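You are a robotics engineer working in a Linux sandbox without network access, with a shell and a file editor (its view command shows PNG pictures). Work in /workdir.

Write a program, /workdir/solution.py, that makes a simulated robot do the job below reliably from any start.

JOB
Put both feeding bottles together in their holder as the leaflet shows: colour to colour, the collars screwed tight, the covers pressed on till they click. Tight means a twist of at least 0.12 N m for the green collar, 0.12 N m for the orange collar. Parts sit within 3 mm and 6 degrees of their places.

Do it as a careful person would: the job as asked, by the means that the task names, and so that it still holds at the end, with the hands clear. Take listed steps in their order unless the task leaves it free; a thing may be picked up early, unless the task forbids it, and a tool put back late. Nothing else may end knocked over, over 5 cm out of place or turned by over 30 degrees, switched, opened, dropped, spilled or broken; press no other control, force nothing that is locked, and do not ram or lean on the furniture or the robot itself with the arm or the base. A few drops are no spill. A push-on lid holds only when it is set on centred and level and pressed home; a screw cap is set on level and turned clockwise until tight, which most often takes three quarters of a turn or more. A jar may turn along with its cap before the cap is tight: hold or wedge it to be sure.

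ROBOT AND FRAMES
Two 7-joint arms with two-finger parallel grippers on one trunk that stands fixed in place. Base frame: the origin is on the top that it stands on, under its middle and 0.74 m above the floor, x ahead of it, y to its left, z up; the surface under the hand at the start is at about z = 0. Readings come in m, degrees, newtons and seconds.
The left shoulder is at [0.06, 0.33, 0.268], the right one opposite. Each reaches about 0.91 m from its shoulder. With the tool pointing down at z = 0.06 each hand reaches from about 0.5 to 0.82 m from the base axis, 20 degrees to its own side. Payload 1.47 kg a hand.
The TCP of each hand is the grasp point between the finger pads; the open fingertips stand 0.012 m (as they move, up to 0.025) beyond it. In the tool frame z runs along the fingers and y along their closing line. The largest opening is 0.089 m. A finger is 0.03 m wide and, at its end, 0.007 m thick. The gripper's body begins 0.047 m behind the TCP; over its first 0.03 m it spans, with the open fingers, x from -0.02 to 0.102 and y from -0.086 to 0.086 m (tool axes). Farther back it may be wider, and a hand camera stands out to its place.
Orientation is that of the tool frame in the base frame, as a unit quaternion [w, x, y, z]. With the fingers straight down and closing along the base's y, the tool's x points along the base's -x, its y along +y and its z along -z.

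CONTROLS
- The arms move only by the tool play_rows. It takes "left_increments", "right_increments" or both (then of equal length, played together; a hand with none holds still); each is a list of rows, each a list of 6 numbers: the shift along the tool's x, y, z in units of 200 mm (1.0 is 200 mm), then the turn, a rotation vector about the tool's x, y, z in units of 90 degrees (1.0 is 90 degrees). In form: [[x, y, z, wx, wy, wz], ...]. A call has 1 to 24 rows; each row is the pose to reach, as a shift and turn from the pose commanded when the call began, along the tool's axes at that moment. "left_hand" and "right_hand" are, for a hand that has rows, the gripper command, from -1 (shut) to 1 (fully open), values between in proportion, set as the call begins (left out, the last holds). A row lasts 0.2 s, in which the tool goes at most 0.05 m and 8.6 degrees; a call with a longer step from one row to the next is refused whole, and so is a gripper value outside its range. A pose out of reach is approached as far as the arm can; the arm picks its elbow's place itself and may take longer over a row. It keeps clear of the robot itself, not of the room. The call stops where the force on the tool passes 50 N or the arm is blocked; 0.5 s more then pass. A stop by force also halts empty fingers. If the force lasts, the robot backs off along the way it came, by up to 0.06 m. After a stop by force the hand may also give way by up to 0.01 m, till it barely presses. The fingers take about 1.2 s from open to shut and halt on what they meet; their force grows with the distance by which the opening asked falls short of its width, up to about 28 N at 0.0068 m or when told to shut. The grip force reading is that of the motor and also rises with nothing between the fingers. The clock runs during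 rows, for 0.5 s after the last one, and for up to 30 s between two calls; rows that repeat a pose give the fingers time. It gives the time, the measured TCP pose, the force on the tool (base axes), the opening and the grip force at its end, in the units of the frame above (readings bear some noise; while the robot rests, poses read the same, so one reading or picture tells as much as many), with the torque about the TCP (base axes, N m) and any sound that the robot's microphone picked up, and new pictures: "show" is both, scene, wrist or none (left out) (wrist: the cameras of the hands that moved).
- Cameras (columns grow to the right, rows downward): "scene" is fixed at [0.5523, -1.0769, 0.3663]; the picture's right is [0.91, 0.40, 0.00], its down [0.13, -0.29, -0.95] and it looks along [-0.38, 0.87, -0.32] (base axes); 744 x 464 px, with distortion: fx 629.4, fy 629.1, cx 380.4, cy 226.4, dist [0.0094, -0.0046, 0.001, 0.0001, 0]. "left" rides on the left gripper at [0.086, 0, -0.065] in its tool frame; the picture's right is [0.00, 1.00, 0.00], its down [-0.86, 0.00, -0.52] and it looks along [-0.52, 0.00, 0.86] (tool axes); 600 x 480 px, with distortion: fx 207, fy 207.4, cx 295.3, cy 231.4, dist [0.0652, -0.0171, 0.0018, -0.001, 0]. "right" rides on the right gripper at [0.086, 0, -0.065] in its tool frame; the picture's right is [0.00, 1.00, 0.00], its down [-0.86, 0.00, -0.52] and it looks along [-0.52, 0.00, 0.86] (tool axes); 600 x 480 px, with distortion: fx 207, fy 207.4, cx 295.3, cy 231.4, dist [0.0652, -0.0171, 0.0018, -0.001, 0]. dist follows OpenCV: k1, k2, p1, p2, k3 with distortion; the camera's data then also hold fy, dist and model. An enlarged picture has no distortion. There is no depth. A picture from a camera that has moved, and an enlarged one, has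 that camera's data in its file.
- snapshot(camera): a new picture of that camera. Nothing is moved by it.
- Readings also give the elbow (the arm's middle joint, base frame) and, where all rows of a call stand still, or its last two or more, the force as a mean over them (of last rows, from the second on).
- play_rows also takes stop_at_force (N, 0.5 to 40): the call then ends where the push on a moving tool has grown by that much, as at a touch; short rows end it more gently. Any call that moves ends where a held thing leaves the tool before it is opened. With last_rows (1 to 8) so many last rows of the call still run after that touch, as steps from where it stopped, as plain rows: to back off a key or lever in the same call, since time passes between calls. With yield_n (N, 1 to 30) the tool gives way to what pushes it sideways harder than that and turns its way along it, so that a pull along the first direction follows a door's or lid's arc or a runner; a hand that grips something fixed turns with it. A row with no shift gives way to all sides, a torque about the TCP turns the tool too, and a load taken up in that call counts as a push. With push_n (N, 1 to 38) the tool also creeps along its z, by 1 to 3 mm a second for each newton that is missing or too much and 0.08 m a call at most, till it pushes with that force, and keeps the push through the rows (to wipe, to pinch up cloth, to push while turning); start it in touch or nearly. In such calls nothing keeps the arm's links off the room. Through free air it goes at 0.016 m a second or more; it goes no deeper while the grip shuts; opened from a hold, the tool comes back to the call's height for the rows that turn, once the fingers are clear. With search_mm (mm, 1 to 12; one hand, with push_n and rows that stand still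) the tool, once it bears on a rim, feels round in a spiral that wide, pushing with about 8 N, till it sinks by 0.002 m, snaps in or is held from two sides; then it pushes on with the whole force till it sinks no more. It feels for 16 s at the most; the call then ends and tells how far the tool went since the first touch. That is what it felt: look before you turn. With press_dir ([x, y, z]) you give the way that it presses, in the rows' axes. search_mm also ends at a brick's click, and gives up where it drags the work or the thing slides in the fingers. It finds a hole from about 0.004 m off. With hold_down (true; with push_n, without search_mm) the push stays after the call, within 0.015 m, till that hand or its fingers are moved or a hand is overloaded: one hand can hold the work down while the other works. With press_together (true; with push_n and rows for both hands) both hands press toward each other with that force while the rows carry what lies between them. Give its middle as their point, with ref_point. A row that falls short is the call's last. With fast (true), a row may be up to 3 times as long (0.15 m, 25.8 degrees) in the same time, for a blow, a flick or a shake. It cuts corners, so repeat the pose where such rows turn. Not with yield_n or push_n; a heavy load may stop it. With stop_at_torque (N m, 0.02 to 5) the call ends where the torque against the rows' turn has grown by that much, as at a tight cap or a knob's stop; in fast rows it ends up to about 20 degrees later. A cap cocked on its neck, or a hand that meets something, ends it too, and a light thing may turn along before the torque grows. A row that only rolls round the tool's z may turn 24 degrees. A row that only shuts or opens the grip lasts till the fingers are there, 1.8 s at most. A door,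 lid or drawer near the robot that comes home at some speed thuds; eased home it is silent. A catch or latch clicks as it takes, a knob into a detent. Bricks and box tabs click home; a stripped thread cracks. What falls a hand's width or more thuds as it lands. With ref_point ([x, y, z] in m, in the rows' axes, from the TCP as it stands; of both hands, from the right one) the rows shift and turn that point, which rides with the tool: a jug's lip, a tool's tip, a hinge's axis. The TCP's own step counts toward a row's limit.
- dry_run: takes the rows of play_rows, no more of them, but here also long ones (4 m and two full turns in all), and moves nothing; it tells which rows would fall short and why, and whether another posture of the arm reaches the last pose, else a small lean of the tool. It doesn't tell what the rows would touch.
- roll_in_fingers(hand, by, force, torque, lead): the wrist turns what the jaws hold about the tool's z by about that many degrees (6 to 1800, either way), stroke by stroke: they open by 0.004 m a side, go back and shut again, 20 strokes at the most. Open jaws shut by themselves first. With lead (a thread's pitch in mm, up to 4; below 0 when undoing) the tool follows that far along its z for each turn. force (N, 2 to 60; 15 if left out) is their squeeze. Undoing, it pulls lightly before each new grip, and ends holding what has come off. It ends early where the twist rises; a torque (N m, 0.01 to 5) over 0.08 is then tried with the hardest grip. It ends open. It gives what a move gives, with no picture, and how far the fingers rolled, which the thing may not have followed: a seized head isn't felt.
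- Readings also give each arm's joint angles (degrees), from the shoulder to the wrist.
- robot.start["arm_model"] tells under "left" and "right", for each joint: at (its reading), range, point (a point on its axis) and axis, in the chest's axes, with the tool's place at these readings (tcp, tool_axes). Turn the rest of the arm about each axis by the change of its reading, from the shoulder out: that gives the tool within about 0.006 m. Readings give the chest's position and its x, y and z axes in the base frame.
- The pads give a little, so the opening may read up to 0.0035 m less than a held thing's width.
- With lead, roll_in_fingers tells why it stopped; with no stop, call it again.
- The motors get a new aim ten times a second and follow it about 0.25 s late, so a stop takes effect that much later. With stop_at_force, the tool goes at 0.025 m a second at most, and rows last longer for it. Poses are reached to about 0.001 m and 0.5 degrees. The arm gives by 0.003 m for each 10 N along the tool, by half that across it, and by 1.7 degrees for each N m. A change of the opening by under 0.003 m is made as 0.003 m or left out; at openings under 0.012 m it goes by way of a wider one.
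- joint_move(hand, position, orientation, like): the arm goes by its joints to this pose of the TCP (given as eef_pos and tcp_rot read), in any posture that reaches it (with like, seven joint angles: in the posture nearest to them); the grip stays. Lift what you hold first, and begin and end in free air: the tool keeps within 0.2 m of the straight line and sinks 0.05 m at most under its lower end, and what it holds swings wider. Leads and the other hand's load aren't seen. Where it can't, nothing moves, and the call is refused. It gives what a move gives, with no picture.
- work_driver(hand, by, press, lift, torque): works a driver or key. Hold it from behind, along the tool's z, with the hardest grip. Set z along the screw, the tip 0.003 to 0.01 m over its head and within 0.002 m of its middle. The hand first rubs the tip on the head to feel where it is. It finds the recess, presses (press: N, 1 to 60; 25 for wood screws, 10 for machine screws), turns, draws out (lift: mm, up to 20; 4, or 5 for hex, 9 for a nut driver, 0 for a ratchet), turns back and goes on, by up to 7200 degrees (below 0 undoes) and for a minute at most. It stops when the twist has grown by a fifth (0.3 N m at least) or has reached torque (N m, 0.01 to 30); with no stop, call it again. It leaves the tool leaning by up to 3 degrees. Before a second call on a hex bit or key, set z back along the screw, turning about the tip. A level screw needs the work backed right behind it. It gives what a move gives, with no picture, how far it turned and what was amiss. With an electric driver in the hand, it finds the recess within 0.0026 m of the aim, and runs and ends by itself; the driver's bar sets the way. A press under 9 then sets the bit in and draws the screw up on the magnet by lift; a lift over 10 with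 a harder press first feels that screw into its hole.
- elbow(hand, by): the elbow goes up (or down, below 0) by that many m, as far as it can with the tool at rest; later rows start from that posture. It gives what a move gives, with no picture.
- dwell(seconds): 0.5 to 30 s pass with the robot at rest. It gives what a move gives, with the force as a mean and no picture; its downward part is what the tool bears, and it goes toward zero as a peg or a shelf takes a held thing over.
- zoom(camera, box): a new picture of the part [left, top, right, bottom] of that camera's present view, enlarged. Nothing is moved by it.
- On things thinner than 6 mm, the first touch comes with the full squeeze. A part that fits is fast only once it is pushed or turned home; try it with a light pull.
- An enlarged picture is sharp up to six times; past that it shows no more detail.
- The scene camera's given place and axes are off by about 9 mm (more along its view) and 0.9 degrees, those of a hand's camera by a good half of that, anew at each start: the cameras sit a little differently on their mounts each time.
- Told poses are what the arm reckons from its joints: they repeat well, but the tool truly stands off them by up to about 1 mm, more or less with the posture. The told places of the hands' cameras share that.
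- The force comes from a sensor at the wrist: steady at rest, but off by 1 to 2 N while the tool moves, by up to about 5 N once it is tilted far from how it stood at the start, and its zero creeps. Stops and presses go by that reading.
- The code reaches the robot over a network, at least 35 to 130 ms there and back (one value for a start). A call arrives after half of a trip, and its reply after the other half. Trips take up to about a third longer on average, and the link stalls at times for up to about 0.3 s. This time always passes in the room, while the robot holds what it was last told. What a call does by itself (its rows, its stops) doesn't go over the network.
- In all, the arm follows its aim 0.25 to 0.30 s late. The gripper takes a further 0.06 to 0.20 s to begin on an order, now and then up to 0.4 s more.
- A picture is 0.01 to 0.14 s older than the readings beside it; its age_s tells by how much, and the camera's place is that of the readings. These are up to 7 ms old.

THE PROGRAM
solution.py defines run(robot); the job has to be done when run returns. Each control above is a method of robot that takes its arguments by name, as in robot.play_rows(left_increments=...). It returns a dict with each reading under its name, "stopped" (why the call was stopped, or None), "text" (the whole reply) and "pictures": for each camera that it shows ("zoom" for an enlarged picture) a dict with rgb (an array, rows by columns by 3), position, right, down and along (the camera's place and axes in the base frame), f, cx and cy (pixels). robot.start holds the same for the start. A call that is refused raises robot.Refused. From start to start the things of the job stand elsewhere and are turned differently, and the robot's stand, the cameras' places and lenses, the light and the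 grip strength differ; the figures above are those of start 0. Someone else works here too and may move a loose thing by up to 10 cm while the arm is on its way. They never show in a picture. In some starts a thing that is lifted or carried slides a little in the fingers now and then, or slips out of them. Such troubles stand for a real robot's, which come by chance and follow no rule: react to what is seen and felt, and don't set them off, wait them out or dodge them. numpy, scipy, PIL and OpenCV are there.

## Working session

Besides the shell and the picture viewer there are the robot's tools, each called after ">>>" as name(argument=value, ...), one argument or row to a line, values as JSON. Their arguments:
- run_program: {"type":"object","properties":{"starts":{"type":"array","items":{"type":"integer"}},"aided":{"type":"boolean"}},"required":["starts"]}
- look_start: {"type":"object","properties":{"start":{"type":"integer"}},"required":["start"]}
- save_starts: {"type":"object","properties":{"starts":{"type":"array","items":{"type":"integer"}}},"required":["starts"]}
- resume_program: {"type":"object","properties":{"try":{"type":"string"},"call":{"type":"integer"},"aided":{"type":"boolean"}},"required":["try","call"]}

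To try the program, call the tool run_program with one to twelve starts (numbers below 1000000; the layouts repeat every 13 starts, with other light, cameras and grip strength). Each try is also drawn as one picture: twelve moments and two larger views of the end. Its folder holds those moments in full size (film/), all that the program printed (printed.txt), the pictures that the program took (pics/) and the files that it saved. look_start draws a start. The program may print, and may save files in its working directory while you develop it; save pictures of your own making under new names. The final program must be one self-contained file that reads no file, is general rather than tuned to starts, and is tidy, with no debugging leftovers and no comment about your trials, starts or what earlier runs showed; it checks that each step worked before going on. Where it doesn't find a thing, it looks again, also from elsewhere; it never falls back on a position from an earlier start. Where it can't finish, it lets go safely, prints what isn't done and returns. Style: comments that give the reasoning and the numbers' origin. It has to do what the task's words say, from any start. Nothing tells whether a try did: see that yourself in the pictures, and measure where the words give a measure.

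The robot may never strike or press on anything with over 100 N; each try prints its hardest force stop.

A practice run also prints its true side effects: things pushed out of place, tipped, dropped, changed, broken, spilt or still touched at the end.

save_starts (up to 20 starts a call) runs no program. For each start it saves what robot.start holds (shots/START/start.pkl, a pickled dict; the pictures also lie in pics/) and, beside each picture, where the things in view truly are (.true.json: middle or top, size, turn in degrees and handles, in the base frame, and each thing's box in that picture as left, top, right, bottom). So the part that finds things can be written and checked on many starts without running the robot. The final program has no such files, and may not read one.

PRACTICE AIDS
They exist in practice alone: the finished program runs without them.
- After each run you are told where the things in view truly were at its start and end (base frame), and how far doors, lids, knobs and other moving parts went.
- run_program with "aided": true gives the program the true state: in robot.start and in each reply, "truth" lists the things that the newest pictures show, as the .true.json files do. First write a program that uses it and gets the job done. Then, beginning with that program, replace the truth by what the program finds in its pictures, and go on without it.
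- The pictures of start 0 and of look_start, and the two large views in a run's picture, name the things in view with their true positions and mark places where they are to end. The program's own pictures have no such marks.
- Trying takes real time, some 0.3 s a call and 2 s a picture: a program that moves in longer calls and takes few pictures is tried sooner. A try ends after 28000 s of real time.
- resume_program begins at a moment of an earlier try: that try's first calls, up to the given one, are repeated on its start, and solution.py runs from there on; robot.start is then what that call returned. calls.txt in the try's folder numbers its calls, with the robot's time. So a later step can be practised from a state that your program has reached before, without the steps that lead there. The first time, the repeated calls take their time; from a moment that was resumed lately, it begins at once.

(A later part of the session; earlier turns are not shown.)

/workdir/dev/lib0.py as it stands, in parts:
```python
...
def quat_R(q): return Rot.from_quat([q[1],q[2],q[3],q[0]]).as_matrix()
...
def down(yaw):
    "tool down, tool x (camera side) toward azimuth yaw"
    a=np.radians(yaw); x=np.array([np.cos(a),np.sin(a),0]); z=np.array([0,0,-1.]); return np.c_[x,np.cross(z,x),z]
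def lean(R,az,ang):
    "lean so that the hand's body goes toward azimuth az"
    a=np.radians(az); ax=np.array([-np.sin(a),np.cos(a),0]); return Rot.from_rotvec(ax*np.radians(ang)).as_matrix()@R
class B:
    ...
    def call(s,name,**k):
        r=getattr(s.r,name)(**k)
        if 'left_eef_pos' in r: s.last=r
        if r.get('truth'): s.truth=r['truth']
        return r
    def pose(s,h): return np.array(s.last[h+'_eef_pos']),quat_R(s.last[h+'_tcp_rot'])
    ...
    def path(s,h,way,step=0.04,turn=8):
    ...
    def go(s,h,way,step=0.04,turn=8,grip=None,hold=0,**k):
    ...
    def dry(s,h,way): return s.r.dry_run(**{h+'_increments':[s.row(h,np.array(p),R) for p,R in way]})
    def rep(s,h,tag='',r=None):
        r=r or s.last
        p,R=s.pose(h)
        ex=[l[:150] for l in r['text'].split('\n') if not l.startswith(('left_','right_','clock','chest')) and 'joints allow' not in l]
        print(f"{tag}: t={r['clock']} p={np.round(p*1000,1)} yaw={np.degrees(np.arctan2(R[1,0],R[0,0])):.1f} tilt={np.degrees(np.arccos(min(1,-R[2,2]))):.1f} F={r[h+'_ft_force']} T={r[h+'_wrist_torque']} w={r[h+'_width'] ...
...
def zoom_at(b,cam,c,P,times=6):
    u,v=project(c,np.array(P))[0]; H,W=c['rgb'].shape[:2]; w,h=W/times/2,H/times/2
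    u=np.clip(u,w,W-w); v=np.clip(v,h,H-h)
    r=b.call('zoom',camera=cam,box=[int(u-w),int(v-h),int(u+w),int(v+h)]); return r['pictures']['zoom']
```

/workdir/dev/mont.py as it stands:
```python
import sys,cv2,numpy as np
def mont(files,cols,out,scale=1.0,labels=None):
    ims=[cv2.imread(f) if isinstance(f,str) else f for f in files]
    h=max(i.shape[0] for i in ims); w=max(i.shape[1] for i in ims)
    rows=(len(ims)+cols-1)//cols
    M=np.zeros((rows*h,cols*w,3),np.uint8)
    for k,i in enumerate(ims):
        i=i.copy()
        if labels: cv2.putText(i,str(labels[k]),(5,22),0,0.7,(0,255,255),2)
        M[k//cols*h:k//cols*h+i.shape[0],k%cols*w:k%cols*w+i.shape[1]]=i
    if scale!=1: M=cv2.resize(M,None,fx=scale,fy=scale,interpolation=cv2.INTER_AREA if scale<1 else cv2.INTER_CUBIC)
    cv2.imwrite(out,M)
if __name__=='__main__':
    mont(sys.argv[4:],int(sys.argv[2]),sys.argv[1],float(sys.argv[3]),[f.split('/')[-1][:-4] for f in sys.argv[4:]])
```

```bash
cd /workdir; D=$(ls -d runs/* | tail -1); head -15 $D/printed.txt | cut -c1-250;  python3 dev/mont.py out/m1.png 3 0.8 $D/pics/*zoom.png
```

```text
back: t=83.8 p=[ 295.6 -340.   139. ] yaw=131.8 tilt=0.3 F=[0.2, 0.5, 0.6] T=[-0.08, 0.04, 0.0] w=0.0556 g=0.1 
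grip: t=85.8 p=[ 295.5 -339.8  139. ] yaw=131.8 tilt=0.3 F=[-0.1, 0.3, 0.4] T=[-0.05, 0.01, 0.01] w=0.0456 g=27.3 
turn: t=89.7 p=[ 296.  -339.2  135.1] yaw=161.7 tilt=0.2 F=[-1.1, 0.7, 7.6] T=[-0.02, 0.06, 0.03] w=0.0456 g=26.7 
back: t=95.2 p=[ 295.5 -339.7  148. ] yaw=132.0 tilt=0.3 F=[0.1, 0.3, 0.2] T=[-0.06, 0.02, 0.01] w=0.0556 g=0.0 
grip: t=97.2 p=[ 295.3 -339.7  147.8] yaw=132.0 tilt=0.3 F=[0.0, 0.3, 0.6] T=[-0.05, 0.01, 0.0] w=0.0456 g=27.1 
turn: t=99.8 p=[ 296.8 -339.7  146.6] yaw=33.2 tilt=0.2 F=[-0.2, -0.3, 1.2] T=[-0.08, 0.03, -0.01] w=0.0456 g=26.8 ['stopped in row 5 (right hand): the torque grew by the amount asked; the commanded pose is now the measured one']
   truth [('holder', [0.248, -0.311, 0.017], -31.0, 0), ('bottle', [0.296, -0.34, 0.064], -57.0, 0), ('collar', [0.296, -0.34, 0.121], -134.0, 0)]
turn: t=101.9 p=[ 301.  -339.7  145. ] yaw=9.8 tilt=0.5 F=[-3.0, 0.4, 18.9] T=[0.02, 0.16, 0.23] w=0.0456 g=27.1 
   truth [('holder', [0.248, -0.311, 0.017], -31.0, 0), ('bottle', [0.297, -0.339, 0.064], -62.0, 2), ('collar', [0.299, -0.339, 0.121], -154.0, 2)]
turn: t=103.8 p=[ 300.6 -340.1  143.9] yaw=-14.4 tilt=0.2 F=[-3.3, 0.8, 19.2] T=[-0.09, 0.1, 0.24] w=0.046 g=27.5 
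   truth [('holder', [0.249, -0.31, 0.017], -32.0, 0), ('bottle', [0.297, -0.339, 0.064], -85.0, 2), ('collar', [0.299, -0.339, 0.121], -177.0, 2)]
turn: t=105.8 p=[ 300.6 -340.1  128.1] yaw=-38.3 tilt=0.5 F=[-3.8, -2.7, 21.3] T=[-0.14, 0.21, 0.15] w=0.0468 g=27.6 
   truth [('holder', [0.249, -0.31, 0.017], -32.0, 0), ('bottle', [0.296, -0.338, 0.064], -93.0, 1), ('collar', [0.297, -0.337, 0.121], 175.0, 1)]
grip: t=117.6 p=[ 533.3 -492.2   27.5] yaw=-90.0 tilt=0.2 F=[-0.2, 0.3, 0.9] T=[-0.05, -0.02, 0.0] w=0.0428 g=24.7 
carried: t=121.0 p=[ 295.7 -339.   208.9] yaw=-90.0 tilt=0.2 F=[0.0, 0.1, 0.1] T=[-0.02, 0.0, 0.0] w=0.0428 g=24.1 
```

View /workdir/out/m1.png

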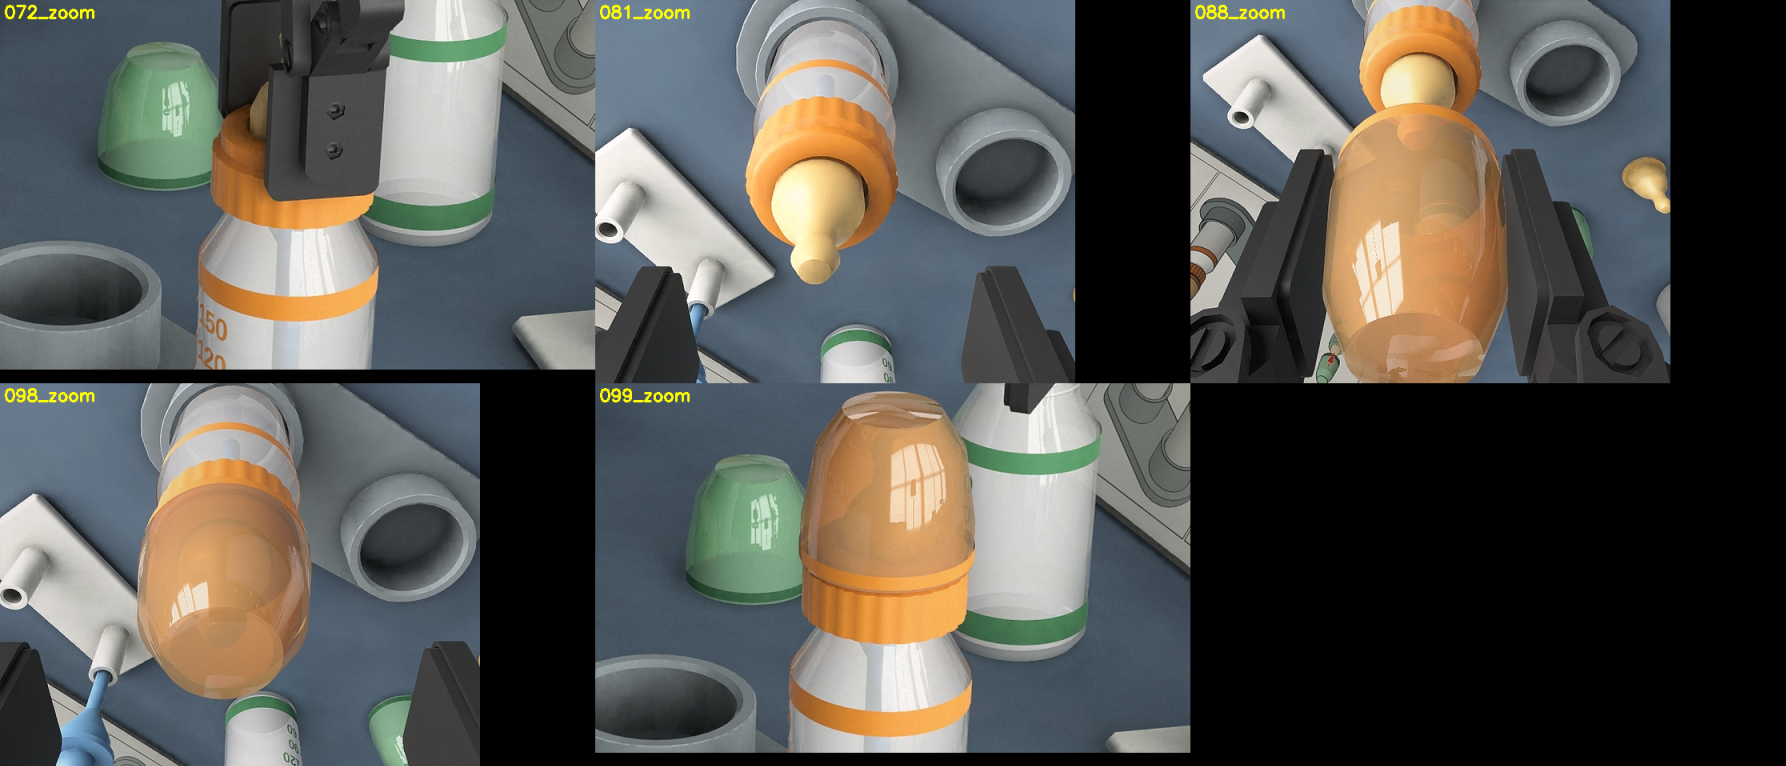

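```bash
cd /workdir
cat > dev/e5.py <<'E'
import re,time
def run(robot):
    b=B(robot); h='right'; S=np.array([0.06,-0.33,0]); Z=np.array([0,0,1.])
    b.go('left',[([0.35,0.0,0.40],None),([0.35,0.3,0.40],None)])
    az=40; u=np.array([np.cos(np.radians(az)),np.sin(np.radians(az)),0])
    b.go(h,[([0.35,-0.35,0.3],down(-70)),(S+0.28*u+0.28*Z,down(az))]); print(b.last['right_joint angles'])
    def first(way):
        t=b.dry(h,way)['text']; m=re.search(r'\(row (\d+): ([^;]*)',t)
        return (int(m[1])-1,m[2][-22:],'other' if 'another posture' in t else '') if m else (len(way),'ok','')
    rs=np.arange(0.24,0.085,-0.01)
    for z in (0.025,0.085,0.135,0.2):
        for L in (0,10,20,30):
            R=lean(down(az),az,L)
            n,why,o=first([(S+r*u+z*Z,R) for r in rs]); print('z',z,'lean',L,'min r',round(rs[max(n-1,0)],3),why,o)
    for r in (0.2,0.18,0.16,0.15,0.14,0.13):
        out=[]
        for sg in (1,-1):
            way=[(S+0.22*u+0.2*Z,down(az)),(S+r*u+0.2*Z,down(az)),(S+r*u+0.135*Z,down(az))]
            row=[b.row(h,*w) for w in way]
            for k in range(1,18): row.append(b.row(h,S+r*u+0.135*Z,down(az+sg*10*k)))
            t=robot.dry_run(right_increments=row)['text']; m=re.search(r'\(row (\d+): ([^;]*)',t)
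            out.append((sg*(int(m[1])-4)*10,m[2][-22:]) if m else 'all')
        print('r',r,out)
E
cat dev/lib0.py dev/e5.py > solution.py
```

```text
(no output)
```

>>> run_program(
  starts=[6,22],
)

```text
start 6: the program ran to its end; ended at 12 s after 31 calls; force stops 0; side effects: none; picture: runs/012_start6/film.png
truly, at the start (base frame, m): bottle holder middle [0.15, -0.243, 0.017], turned -52.0 degrees; green feeding bottle middle [0.135, -0.046, 0.056], turned -56.0 degrees; vent tube middle [0.189, -0.123, 0.059], turned -50.0 degrees; teat middle [0.006, -0.138, 0.021], turned -61.0 degrees; orange feeding bottle middle [0.359, -0.226, 0.056], turned -78.0 degrees; vent tube middle [0.234, -0.177, 0.059], turned -50.0 degrees; teat middle [0.184, -0.427, 0.021], turned -70.0 degrees; green collar middle [-0.033, -0.205, 0.011], turned 26.0 degrees; orange collar middle [0.373, -0.471, 0.011], turned 81.0 degrees; orange teat cover middle [0.413, -0.387, 0.023], turned 41.0 degrees; feeding bottle leaflet middle [0.384, 0.027, 0.133], turned -36.0 degrees; drying stand middle [0.211, -0.15, 0.022], turned -50.0 degrees
truly, at the end (base frame, m): bottle holder middle [0.15, -0.243, 0.017], turned -52.0 degrees; green feeding bottle middle [0.135, -0.046, 0.056], turned -56.0 degrees; vent tube middle [0.189, -0.123, 0.059], turned -50.0 degrees; teat middle [0.006, -0.138, 0.021], turned -61.0 degrees; orange feeding bottle middle [0.359, -0.226, 0.056], turned -78.0 degrees; vent tube middle [0.234, -0.177, 0.059], turned -50.0 degrees; teat middle [0.184, -0.427, 0.021], turned -70.0 degrees; green collar middle [-0.033, -0.205, 0.011], turned 26.0 degrees; green teat cover middle [0.109, 0.041, 0.023], turned 21.0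 degrees; orange collar middle [0.373, -0.471, 0.011], turned 81.0 degrees; orange teat cover middle [0.413, -0.387, 0.023], turned 41.0 degrees; drying stand middle [0.211, -0.15, 0.022], turned -50.0 degrees; feeding bottle leaflet middle [0.384, 0.027, 0.133], turned -36.0 degrees
[7.1, -44.2, 24.1, 141.6, 16.9, 80.8, -18.2]
z 0.025 lean 0 min r 0.18 (1 is at the shoulder) 
z 0.025 lean 10 min r 0.14  meet the robot's body 
z 0.025 lean 20 min r 0.09 ok 
z 0.025 lean 30 min r 0.09 ok 
z 0.085 lean 0 min r 0.15 (1 is at the shoulder) 
z 0.085 lean 10 min r 0.11  meet the robot's body 
z 0.085 lean 20 min r 0.09 ok 
z 0.085 lean 30 min r 0.09 ok 
z 0.135 lean 0 min r 0.14  meet the robot's body 
z 0.135 lean 10 min r 0.11  meet the robot's body 
z 0.135 lean 20 min r 0.09 ok 
z 0.135 lean 30 min r 0.09 ok 
z 0.2 lean 0 min r 0.13  meet the robot's body 
z 0.2 lean 10 min r 0.12  meet the robot's body 
z 0.2 lean 20 min r 0.09 ok 
z 0.2 lean 30 min r 0.09 ok 
r 0.2 ['all', 'all']
r 0.18 ['all', 'all']
r 0.16 [(160, " meet the robot's body"), (-150, " meet the robot's body")]
r 0.15 [(70, " meet the robot's body"), (-70, " meet the robot's body")]
r 0.14 [(70, " meet the robot's body"), (-60, " meet the robot's body")]
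r 0.13 [(10, " meet the robot's body"), (0, " meet the robot's body")]

start 22: the program crashed; ended at 6 s after 3 calls; force stops 0; side effects: none; picture: runs/012_start22/film.png
truly, at the start (base frame, m): bottle holder middle [0.221, -0.303, 0.017], turned -44.0 degrees; green feeding bottle middle [0.131, -0.085, 0.056], turned -52.0 degrees; vent tube middle [0.251, -0.194, 0.059], turned -45.0 degrees; teat middle [0.105, -0.198, 0.021], turned -56.0 degrees; orange feeding bottle middle [0.388, -0.354, 0.056], turned -68.0 degrees; vent tube middle [0.301, -0.244, 0.059], turned -45.0 degrees; teat middle [0.184, -0.399, 0.021], turned -12.0 degrees; green collar middle [-0.088, -0.279, 0.011], turned 44.0 degrees; orange collar middle [0.334, -0.607, 0.011], turned 37.0 degrees; orange teat cover middle [0.312, -0.452, 0.023], turned 76.0 degrees; feeding bottle leaflet middle [0.408, -0.127, 0.133], turned -47.0 degrees; drying stand middle [0.276, -0.219, 0.022], turned -45.0 degrees
truly, at the end (base frame, m): bottle holder middle [0.221, -0.303, 0.017], turned -44.0 degrees; green feeding bottle middle [0.131, -0.085, 0.056], turned -52.0 degrees; vent tube middle [0.251, -0.194, 0.059], turned -45.0 degrees; teat middle [0.105, -0.198, 0.021], turned -56.0 degrees; orange feeding bottle middle [0.388, -0.354, 0.056], turned -68.0 degrees; vent tube middle [0.301, -0.244, 0.059], turned -45.0 degrees; teat middle [0.184, -0.399, 0.021], turned -12.0 degrees; green collar middle [-0.088, -0.279, 0.011], turned 44.0 degrees; green teat cover middle [0.019, -0.157, 0.023], turned 47.0 degrees; orange collar middle [0.334, -0.607, 0.011], turned 37.0 degrees; orange teat cover middle [0.312, -0.452, 0.023], turned 76.0 degrees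; feeding bottle leaflet middle [0.408, -0.127, 0.133], turned -47.0 degrees; drying stand middle [0.276, -0.219, 0.022], turned -45.0 degrees; tea set leaflet middle [0.186, 0.54, 0.133], turned 135.0 degrees
Traceback (most recent call last):
  File "solution.py", line 66, in run
    b.go(h,[([0.35,-0.35,0.3],down(-70)),(S+0.28*u+0.28*Z,down(az))]); print(b.last['right_joint angles'])
    ~~~~^^^^^^^^^^^^^^^^^^^^^^^^^^^^^^^^^^^^^^^^^^^^^^^^^^^^^^^^^^^^^
  File "solution.py", line 40, in go
    r=s.call('play_rows',**kk,**k)
  File "solution.py", line 17, in call
    r=getattr(s.r,name)(**k)
Refused: row 1 steps farther than a row can; nothing moved
```

```bash
cd /workdir; ls runs | tail -3
```

```text
011_start1
012_start22
012_start6
```

```bash
cd /workdir
cat > dev/e6.py <<'E'
S=np.array([0.06,-0.33,0]); Z=np.array([0,0,1.])
def cyl(r,az,z,rel=0,L=0):
    a=np.radians(az); return S+r*np.array([np.cos(a),np.sin(a),0])+z*Z, lean(down(az+rel),az+rel,L)
def run(robot):
    b=B(robot); h='right'; seen={}
    def note():
        for t in b.truth: seen[(t['name'],tuple(t['centre']))]=t
    note()
    pl,Rl=b.pose('left'); pr,Rr=b.pose('right')
    L=b.path('left',[(pl*[1,1,0]+0.42*Z,Rl),(np.array([0.33,0.25,0.42]),Rl)],0.048)
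    Rr_=b.path('right',[(pr*[1,1,0]+0.31*Z,Rr)],0.048); Rr_+=[Rr_[-1]]*(len(L)-len(Rr_))
    b.call('play_rows',left_increments=[b.row('left',*x) for x in L],right_increments=[b.row('right',*x) for x in Rr_])
    b.go(h,[(cyl(0.4,-25,0.31)[0],down(-100)),cyl(0.4,-25,0.31)],step=0.06,turn=18,hold=1,fast=True,show='wrist'); b.rep(h,'v'); note()
    for v in ((0.38,15,0.31),(0.34,55,0.31),(0.22,95,0.26,0,10),(0.2,135,0.22,0,10)):
        b.go(h,[cyl(*v)],step=0.06,turn=14,hold=1,fast=True,show='wrist'); b.rep(h,'v'); note()
    p=np.array([t for t in seen.values() if t['name']=='orange collar'][0]['centre'])*[1,1,0]
    az=np.degrees(np.arctan2(*(p-S)[1::-1]))
    b.go(h,[cyl(0.22,90,0.26),cyl(0.25,45,0.26),cyl(0.28,0,0.26),(p+0.22*Z,down(az))],step=0.06,turn=14,fast=True)
    for rel,z,dx,dy in ((0,0.22,0,0),(110,0.22,-0.05,0.06),(110,0.14,0,0),(0,0.14,-0.04,-0.06),(-110,0.14,0,0)):
        R=down(az+rel)
        b.go(h,[(p+z*Z+R@[dx,dy,0],R)],step=0.06,turn=18,hold=1,fast=True); b.rep(h,'c')
        q,R=b.pose(h); c0=robot.start['pictures'][h]; q0=np.array(robot.start['right_eef_pos']); R0=quat_R(robot.start['right_tcp_rot']); M=R@R0.T
        c=dict(c0,position=q+M@(c0['position']-q0),right=M@c0['right'],down=M@c0['down'],along=M@c0['along'])
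        z=zoom_at(b,h,c,p+0.011*Z,5); print('   cam in tool',R.T@(z['position']-q),R.T@z['along'],z['age_s'])
    json.dump(list(seen.values()),open('things.json','w'))
E
cat dev/lib0.py dev/e6.py > solution.py
```

```text
(no output)
```

>>> run_program(
  starts=[26,28,32,35],
  aided=true,
)

```text
start 26: the program ran to its end; ended at 29 s after 17 calls; force stops 0; side effects: none; picture: runs/013_start26/film.png
truly, at the start (base frame, m): bottle holder middle [0.266, -0.317, 0.017], turned -27.0 degrees; green feeding bottle middle [0.233, -0.082, 0.056], turned -72.0 degrees; vent tube middle [0.302, -0.166, 0.059], turned -39.0 degrees; teat middle [0.156, -0.161, 0.021], turned -49.0 degrees; orange feeding bottle middle [0.495, -0.337, 0.056], turned -49.0 degrees; vent tube middle [0.356, -0.21, 0.059], turned -39.0 degrees; teat middle [0.44, -0.376, 0.021], turned -68.0 degrees; green teat cover middle [0.087, -0.198, 0.023], turned 70.0 degrees; orange collar middle [0.32, -0.584, 0.011], turned 56.0 degrees; orange teat cover middle [0.473, -0.543, 0.023], turned 48.0 degrees; feeding bottle leaflet middle [0.416, -0.012, 0.133], turned -38.0 degrees; drying stand middle [0.329, -0.188, 0.022], turned -39.0 degrees
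truly, at the end (base frame, m): bottle holder middle [0.266, -0.317, 0.017], turned -27.0 degrees; green feeding bottle middle [0.233, -0.082, 0.056], turned -72.0 degrees; vent tube middle [0.302, -0.166, 0.059], turned -39.0 degrees; teat middle [0.156, -0.161, 0.021], turned -49.0 degrees; orange feeding bottle middle [0.495, -0.337, 0.056], turned -49.0 degrees; vent tube middle [0.356, -0.21, 0.059], turned -39.0 degrees; teat middle [0.44, -0.376, 0.021], turned -68.0 degrees; orange collar middle [0.32, -0.584, 0.011], turned 56.0 degrees; orange teat cover middle [0.473, -0.543, 0.023], turned 48.0 degrees; drying stand middle [0.329, -0.188, 0.022], turned -39.0 degrees; feeding bottle leaflet middle [0.416, -0.012, 0.133], turned -38.0 degrees
v: t=6.2 p=[ 422.1 -499.3  310. ] yaw=-25.0 tilt=0.2 F=[-0.4, 0.2, 0.2] T=[-0.02, -0.06, 0.01] w=0.0888 g=0.1 
v: t=8.1 p=[ 427.7 -231.2  309.9] yaw=15.1 tilt=0.3 F=[-0.2, -0.4, -0.1] T=[0.04, -0.04, 0.0] w=0.0888 g=0.0 
v: t=10.1 p=[254.8 -51.1 310.5] yaw=55.0 tilt=0.2 F=[-0.4, -0.2, 0.1] T=[0.03, -0.07, 0.0] w=0.0888 g=0.1 
v: t=11.8 p=[  41.5 -110.6  260.3] yaw=94.8 tilt=10.1 F=[-0.5, 0.0, 0.6] T=[0.02, -0.07, 0.01] w=0.0888 g=0.0 
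v: t=13.3 p=[ -81.2 -188.7  219.7] yaw=135.0 tilt=9.8 F=[-0.1, 0.3, 0.0] T=[-0.03, -0.02, 0.0] w=0.0888 g=0.1 
c: t=20.1 p=[ 319.  -585.   220.3] yaw=-44.0 tilt=0.3 F=[-0.4, 0.0, -0.3] T=[0.0, -0.05, 0.0] w=0.0888 g=0.1 
   cam in tool [ 0.0857 -0.0003 -0.0642] [-0.5165  0.0013  0.8563] 0.041
c: t=22.5 p=[ 353.9 -654.8  219.1] yaw=65.7 tilt=0.1 F=[-0.8, -0.1, -0.1] T=[0.02, -0.12, 0.0] w=0.0888 g=0.0 
   cam in tool [ 0.0869 -0.0001 -0.0645] [-0.5179  0.0001  0.8554] 0.04
c: t=23.8 p=[ 320.1 -583.6  140.3] yaw=65.6 tilt=0.1 F=[-0.1, -0.6, 0.1] T=[0.09, -0.02, 0.0] w=0.0888 g=0.0 
   cam in tool [ 0.0871 -0.0004 -0.0637] [-0.5184  0.0006  0.8551] 0.04
c: t=26.3 p=[ 333.7 -512.7  140. ] yaw=-44.4 tilt=0.1 F=[-0.7, -0.2, 0.0] T=[0.02, -0.1, -0.01] w=0.0888 g=0.0 
   cam in tool [ 0.0859 -0.0006 -0.0641] [-0.5179  0.002   0.8554] 0.049
c: t=28.7 p=[ 319.4 -584.5  139.3] yaw=-154.3 tilt=0.2 F=[-0.3, -0.1, -0.1] T=[0.01, -0.04, 0.01] w=0.0888 g=0.0 
   cam in tool [ 0.0857  0.0005 -0.0644] [-0.5154  0.0023  0.857 ] 0.025

start 28: the program ran to its end; ended at 29 s after 17 calls; force stops 0; side effects: none; picture: runs/013_start28/film.png
truly, at the start (base frame, m): bottle holder middle [0.258, -0.348, 0.017], turned -66.0 degrees; green feeding bottle middle [0.164, -0.096, 0.056], turned -63.0 degrees; vent tube middle [0.35, -0.165, 0.059], turned -71.0 degrees; teat middle [0.058, -0.212, 0.021], turned -17.0 degrees; orange feeding bottle middle [0.451, -0.284, 0.056], turned -60.0 degrees; vent tube middle [0.372, -0.231, 0.059], turned -71.0 degrees; teat middle [0.388, -0.451, 0.021], turned -78.0 degrees; green collar middle [-0.048, -0.206, 0.011], turned 54.0 degrees; green teat cover middle [0.209, 0.01, 0.023], turned 16.0 degrees; orange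 collar middle [0.4, -0.542, 0.011], turned 17.0 degrees; orange teat cover middle [0.522, -0.476, 0.023], turned 74.0 degrees; feeding bottle leaflet middle [0.461, -0.027, 0.133], turned -46.0 degrees; drying stand middle [0.361, -0.198, 0.022], turned -71.0 degrees
truly, at the end (base frame, m): bottle holder middle [0.258, -0.348, 0.017], turned -66.0 degrees; green feeding bottle middle [0.164, -0.096, 0.056], turned -63.0 degrees; vent tube middle [0.35, -0.165, 0.059], turned -71.0 degrees; teat middle [0.058, -0.212, 0.021], turned -17.0 degrees; orange feeding bottle middle [0.451, -0.284, 0.056], turned -60.0 degrees; vent tube middle [0.372, -0.231, 0.059], turned -71.0 degrees; teat middle [0.388, -0.451, 0.021], turned -78.0 degrees; green collar middle [-0.048, -0.206, 0.011], turned 54.0 degrees; green teat cover middle [0.209, 0.01, 0.023], turned 16.0 degrees; orange collar middle [0.4, -0.542, 0.011], turned 17.0 degrees; orange teat cover middle [0.522, -0.476, 0.023], turned 74.0 degrees; drying stand middle [0.361, -0.198, 0.022], turned -71.0 degrees
v: t=6.2 p=[ 422.5 -498.9  309.8] yaw=-25.0 tilt=0.1 F=[0.0, -0.2, 0.1] T=[0.03, -0.01, 0.01] w=0.0888 g=0.1 
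v: t=8.2 p=[ 426.9 -231.3  310.3] yaw=15.2 tilt=0.3 F=[-0.2, -0.3, -0.1] T=[0.04, -0.03, 0.02] w=0.0888 g=0.0 
v: t=10.3 p=[255.5 -51.1 310.9] yaw=54.9 tilt=0.1 F=[-0.2, 0.0, 0.1] T=[0.01, -0.03, 0.02] w=0.0888 g=0.1 
v: t=12.0 p=[  41.4 -110.8  259.3] yaw=94.9 tilt=9.7 F=[0.1, -0.2, -0.1] T=[0.04, 0.02, 0.01] w=0.0888 g=0.0 
v: t=13.5 p=[ -81.9 -188.9  220.5] yaw=135.0 tilt=10.3 F=[-0.2, 0.0, 0.1] T=[0.03, -0.04, 0.02] w=0.0888 g=0.0 
c: t=20.1 p=[ 399.4 -543.1  219.9] yaw=-31.9 tilt=0.2 F=[0.0, 0.0, 0.2] T=[0.0, 0.0, 0.02] w=0.0888 g=0.0 
   cam in tool [ 0.0871 -0.0002 -0.0641] [-0.5178  0.0013  0.8554] 0.019
c: t=22.6 p=[ 448.8 -604.   220.1] yaw=78.0 tilt=0.1 F=[-0.2, -0.1, -0.1] T=[0.02, -0.02, 0.02] w=0.0888 g=0.1 
   cam in tool [ 0.0862  0.0007 -0.0644] [-0.5174 -0.0006  0.8558] 0.036
c: t=24.0 p=[ 399.9 -541.5  139.6] yaw=78.0 tilt=0.2 F=[-0.3, 0.0, 0.0] T=[0.02, -0.04, 0.03] w=0.0888 g=0.1 
   cam in tool [ 0.0861  0.0005 -0.0645] [-0.5174  0.0002  0.8558] 0.018
c: t=26.4 p=[ 398.  -469.6  139.5] yaw=-31.8 tilt=0.5 F=[-0.2, -0.1, -0.4] T=[0.03, -0.04, 0.01] w=0.0888 g=0.1 
   cam in tool [ 0.087   0.0002 -0.0642] [-0.5183 -0.0001  0.8552] 0.025
c: t=28.8 p=[ 400.1 -542.5  140.5] yaw=-142.1 tilt=0.4 F=[-0.2, -0.1, -0.2] T=[0.03, -0.03, 0.01] w=0.0888 g=0.0 
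   cam in tool [ 0.0861 -0.0004 -0.0639] [-0.5172 -0.0012  0.856 ] 0.032

start 32: the program ran to its end; ended at 27 s after 17 calls; force stops 0; side effects: none; picture: runs/013_start32/film.png
truly, at the start (base frame, m): bottle holder middle [0.151, -0.243, 0.017], turned -52.0 degrees; green feeding bottle middle [0.135, -0.046, 0.056], turned -56.0 degrees; vent tube middle [0.189, -0.123, 0.059], turned -50.0 degrees; teat middle [0.007, -0.138, 0.021], turned -61.0 degrees; orange feeding bottle middle [0.359, -0.226, 0.056], turned -78.0 degrees; vent tube middle [0.234, -0.177, 0.059], turned -50.0 degrees; teat middle [0.184, -0.427, 0.021], turned -70.0 degrees; green teat cover middle [0.109, 0.041, 0.023], turned 21.0 degrees; orange collar middle [0.373, -0.471, 0.011], turned 81.0 degrees; orange teat cover middle [0.413, -0.387, 0.023], turned 41.0 degrees; feeding bottle leaflet middle [0.384, 0.027, 0.133], turned -36.0 degrees; drying stand middle [0.211, -0.15, 0.022], turned -50.0 degrees
truly, at the end (base frame, m): bottle holder middle [0.151, -0.243, 0.017], turned -52.0 degrees; green feeding bottle middle [0.135, -0.046, 0.056], turned -56.0 degrees; vent tube middle [0.189, -0.123, 0.059], turned -50.0 degrees; teat middle [0.007, -0.138, 0.021], turned -61.0 degrees; orange feeding bottle middle [0.359, -0.226, 0.056], turned -78.0 degrees; vent tube middle [0.234, -0.177, 0.059], turned -50.0 degrees; teat middle [0.184, -0.427, 0.021], turned -70.0 degrees; green teat cover middle [0.109, 0.041, 0.023], turned 21.0 degrees; orange collar middle [0.373, -0.471, 0.011], turned 81.0 degrees; orange teat cover middle [0.413, -0.387, 0.023], turned 41.0 degrees; drying stand middle [0.211, -0.15, 0.022], turned -50.0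 degrees; feeding bottle leaflet middle [0.384, 0.027, 0.133], turned -36.0 degrees
v: t=6.0 p=[ 422.7 -498.5  310.1] yaw=-24.8 tilt=0.3 F=[0.0, 0.2, 0.0] T=[-0.06, -0.01, 0.0] w=0.0887 g=0.2 
v: t=8.0 p=[ 427.3 -232.1  309.7] yaw=14.9 tilt=0.2 F=[-0.2, 0.2, 0.0] T=[-0.03, -0.03, 0.01] w=0.0887 g=0.1 
v: t=9.8 p=[255.  -51.2 310.4] yaw=54.8 tilt=0.1 F=[-0.2, 0.4, 0.1] T=[-0.08, -0.04, 0.01] w=0.0887 g=0.0 
v: t=11.4 p=[  41.3 -111.5  260.5] yaw=95.1 tilt=10.2 F=[0.0, 0.3, -0.1] T=[-0.03, 0.01, -0.01] w=0.0887 g=0.0 
v: t=12.8 p=[ -81.5 -188.1  220.4] yaw=134.9 tilt=9.7 F=[0.2, 0.4, 0.2] T=[-0.06, 0.02, -0.01] w=0.0887 g=0.1 
c: t=19.0 p=[ 372.6 -472.5  220.1] yaw=-24.5 tilt=0.3 F=[-0.2, 0.4, -0.2] T=[-0.05, -0.03, -0.01] w=0.0887 g=0.1 
   cam in tool [ 0.0871  0.0007 -0.0639] [-0.5169 -0.0001  0.8561] 0.02
c: t=21.3 p=[ 429.3 -525.3  219.4] yaw=85.9 tilt=0.2 F=[-0.4, 0.3, 0.0] T=[-0.06, -0.05, 0.0] w=0.0887 g=0.1 
   cam in tool [ 0.0861  0.0005 -0.0641] [-0.5191 -0.0001  0.8546] 0.015
c: t=22.5 p=[ 372.5 -470.9  139.4] yaw=85.9 tilt=0.0 F=[-0.2, 0.3, 0.0] T=[-0.05, -0.03, 0.0] w=0.0887 g=0.0 
   cam in tool [ 0.0854  0.0007 -0.0643] [-0.5169 -0.0006  0.856 ] 0.043
c: t=24.8 p=[ 361.5 -400.   140.2] yaw=-24.5 tilt=0.2 F=[-0.3, 0.3, -0.1] T=[-0.04, -0.06, 0.0] w=0.0887 g=0.0 
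   cam in tool [ 0.0871  0.0003 -0.0643] [-0.5167 -0.0004  0.8563] 0.038
c: t=27.0 p=[ 373.5 -470.8  139.5] yaw=-134.4 tilt=0.3 F=[-0.2, 0.3, -0.1] T=[-0.06, -0.04, -0.01] w=0.0887 g=0.0 
   cam in tool [ 0.0861 -0.0011 -0.0644] [-0.5174  0.      0.8558] 0.023

start 35: the program ran to its end; ended at 28 s after 17 calls; force stops 0; side effects: none; picture: runs/013_start35/film.png
truly, at the start (base frame, m): bottle holder middle [0.221, -0.303, 0.017], turned -44.0 degrees; green feeding bottle middle [0.131, -0.085, 0.056], turned -52.0 degrees; vent tube middle [0.251, -0.194, 0.059], turned -45.0 degrees; teat middle [0.105, -0.198, 0.021], turned -56.0 degrees; orange feeding bottle middle [0.388, -0.354, 0.056], turned -68.0 degrees; vent tube middle [0.301, -0.244, 0.059], turned -45.0 degrees; teat middle [0.184, -0.399, 0.021], turned -12.0 degrees; green collar middle [-0.088, -0.279, 0.011], turned 44.0 degrees; green teat cover middle [0.019, -0.157, 0.023], turned 47.0 degrees; orange collar middle [0.334, -0.607, 0.011], turned 37.0 degrees; orange teat cover middle [0.312, -0.452, 0.023], turned 76.0 degrees; feeding bottle leaflet middle [0.408, -0.127, 0.133], turned -47.0 degrees; drying stand middle [0.276, -0.219, 0.022], turned -45.0 degrees
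truly, at the end (base frame, m): bottle holder middle [0.221, -0.303, 0.017], turned -44.0 degrees; green feeding bottle middle [0.131, -0.085, 0.056], turned -52.0 degrees; vent tube middle [0.251, -0.194, 0.059], turned -45.0 degrees; teat middle [0.105, -0.198, 0.021], turned -56.0 degrees; orange feeding bottle middle [0.388, -0.354, 0.056], turned -68.0 degrees; vent tube middle [0.301, -0.244, 0.059], turned -45.0 degrees; teat middle [0.184, -0.399, 0.021], turned -12.0 degrees; green collar middle [-0.088, -0.279, 0.011], turned 44.0 degrees; green teat cover middle [0.019, -0.157, 0.023], turned 47.0 degrees; orange collar middle [0.334, -0.607, 0.011], turned 37.0 degrees; orange teat cover middle [0.312, -0.452, 0.023], turned 76.0 degrees; drying stand middle [0.276, -0.219, 0.022], turned -45.0 degrees
v: t=4.6 p=[ 427.1 -435.4  310.1] yaw=-129.9 tilt=0.2 F=[-0.4, 0.2, -0.2] T=[-0.03, -0.05, 0.0] w=0.0889 g=0.0 ["right hand out of reach, approached as far as the arm can: row 4 (row 4: the arm would meet the robot's body; short by 0.03 m and 14.0 degrees)"]
v: t=5.5 p=[ 426.5 -434.8  310. ] yaw=-129.1 tilt=0.1 F=[0.0, 0.1, -0.1] T=[0.0, -0.01, 0.0] w=0.0889 g=0.1 ["right hand out of reach, approached as far as the arm can: row 1 (row 1: the arm would meet the robot's body; short by 0.017 m and 12.0 degrees)"]
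v: t=9.0 p=[256.1 -50.5 309.8] yaw=54.9 tilt=0.2 F=[0.1, 0.0, -0.1] T=[0.0, 0.0, 0.0] w=0.0889 g=0.1 
v: t=10.7 p=[  41.6 -111.   259.9] yaw=95.0 tilt=9.9 F=[-0.1, 0.2, -0.1] T=[-0.03, -0.02, 0.0] w=0.0889 g=0.0 
v: t=12.2 p=[ -82.1 -188.1  219.5] yaw=134.8 tilt=9.9 F=[-0.2, 0.1, -0.1] T=[-0.01, -0.04, 0.0] w=0.0889 g=0.1 
c: t=19.0 p=[ 333.3 -609.   220.1] yaw=-45.4 tilt=0.4 F=[0.0, -0.1, 0.1] T=[0.01, 0.01, 0.0] w=0.0889 g=0.0 
   cam in tool [ 0.086  -0.0008 -0.0645] [-0.516   0.0001  0.8565] 0.027
c: t=21.4 p=[ 366.6 -677.6  220.2] yaw=64.8 tilt=0.1 F=[-0.2, 0.0, -0.1] T=[0.0, -0.03, 0.0] w=0.0889 g=0.0 
   cam in tool [ 0.0871  0.0001 -0.064 ] [-0.5179  0.0002  0.8555] 0.038
c: t=22.8 p=[ 334.  -606.9  139.9] yaw=64.7 tilt=0.3 F=[-0.2, -0.1, -0.1] T=[0.01, -0.03, 0.0] w=0.0889 g=0.1 
   cam in tool [ 0.087  -0.0001 -0.0645] [-0.5163 -0.0017  0.8564] 0.039
c: t=25.2 p=[ 348.7 -537.1  139.9] yaw=-45.4 tilt=0.2 F=[-0.2, 0.1, -0.2] T=[-0.01, -0.03, 0.0] w=0.0889 g=0.1 
   cam in tool [ 0.0859 -0.001  -0.0641] [-0.5177  0.0012  0.8556] 0.041
c: t=27.6 p=[ 334.  -607.   140.5] yaw=-155.0 tilt=0.4 F=[-0.1, 0.2, -0.2] T=[-0.03, -0.01, 0.0] w=0.0889 g=0.0 
   cam in tool [ 0.0858  0.0007 -0.0643] [-0.5179 -0.0012  0.8555] 0.043
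```

```bash
cd /workdir; ls -l --time-style=full-iso runs/013*/film.png; ls runs/013_start26 runs/013_start26/pics | tr '\n' ' '; python3 dev/mont.py out/m1.png 5 0.65 runs/013_start*/pics/0*[1-9]_right.png
```

```text
-rw-r--r-- 1 agent agent 1106412 1970-01-01 00:00:00.000000000 +0000 runs/013_start26/film.png
-rw-r--r-- 1 agent agent 1253055 1970-01-01 00:00:00.000000000 +0000 runs/013_start28/film.png
-rw-r--r-- 1 agent agent 1144757 1970-01-01 00:00:00.000000000 +0000 runs/013_start32/film.png
-rw-r--r-- 1 agent agent 1063224 1970-01-01 00:00:00.000000000 +0000 runs/013_start35/film.png
runs/013_start26: calls.txt film film.png pics printed.txt solution.py things.json  runs/013_start26/pics: 000_left.json 000_left.png 000_right.json 000_right.png 000_scene.json 000_scene.png 002_right.json 002_right.png 004_right.json 004_right.png 005_right.json 005_right.png 006_right.json 006_right.png 008_right.json 008_right.png 012_zoom.json 012_zoom.png 014_zoom.json 014_zoom.png 017_zoom.json 017_zoom.png 019_zoom.json 019_zoom.png 021_zoom.json 021_zoom.png 
```

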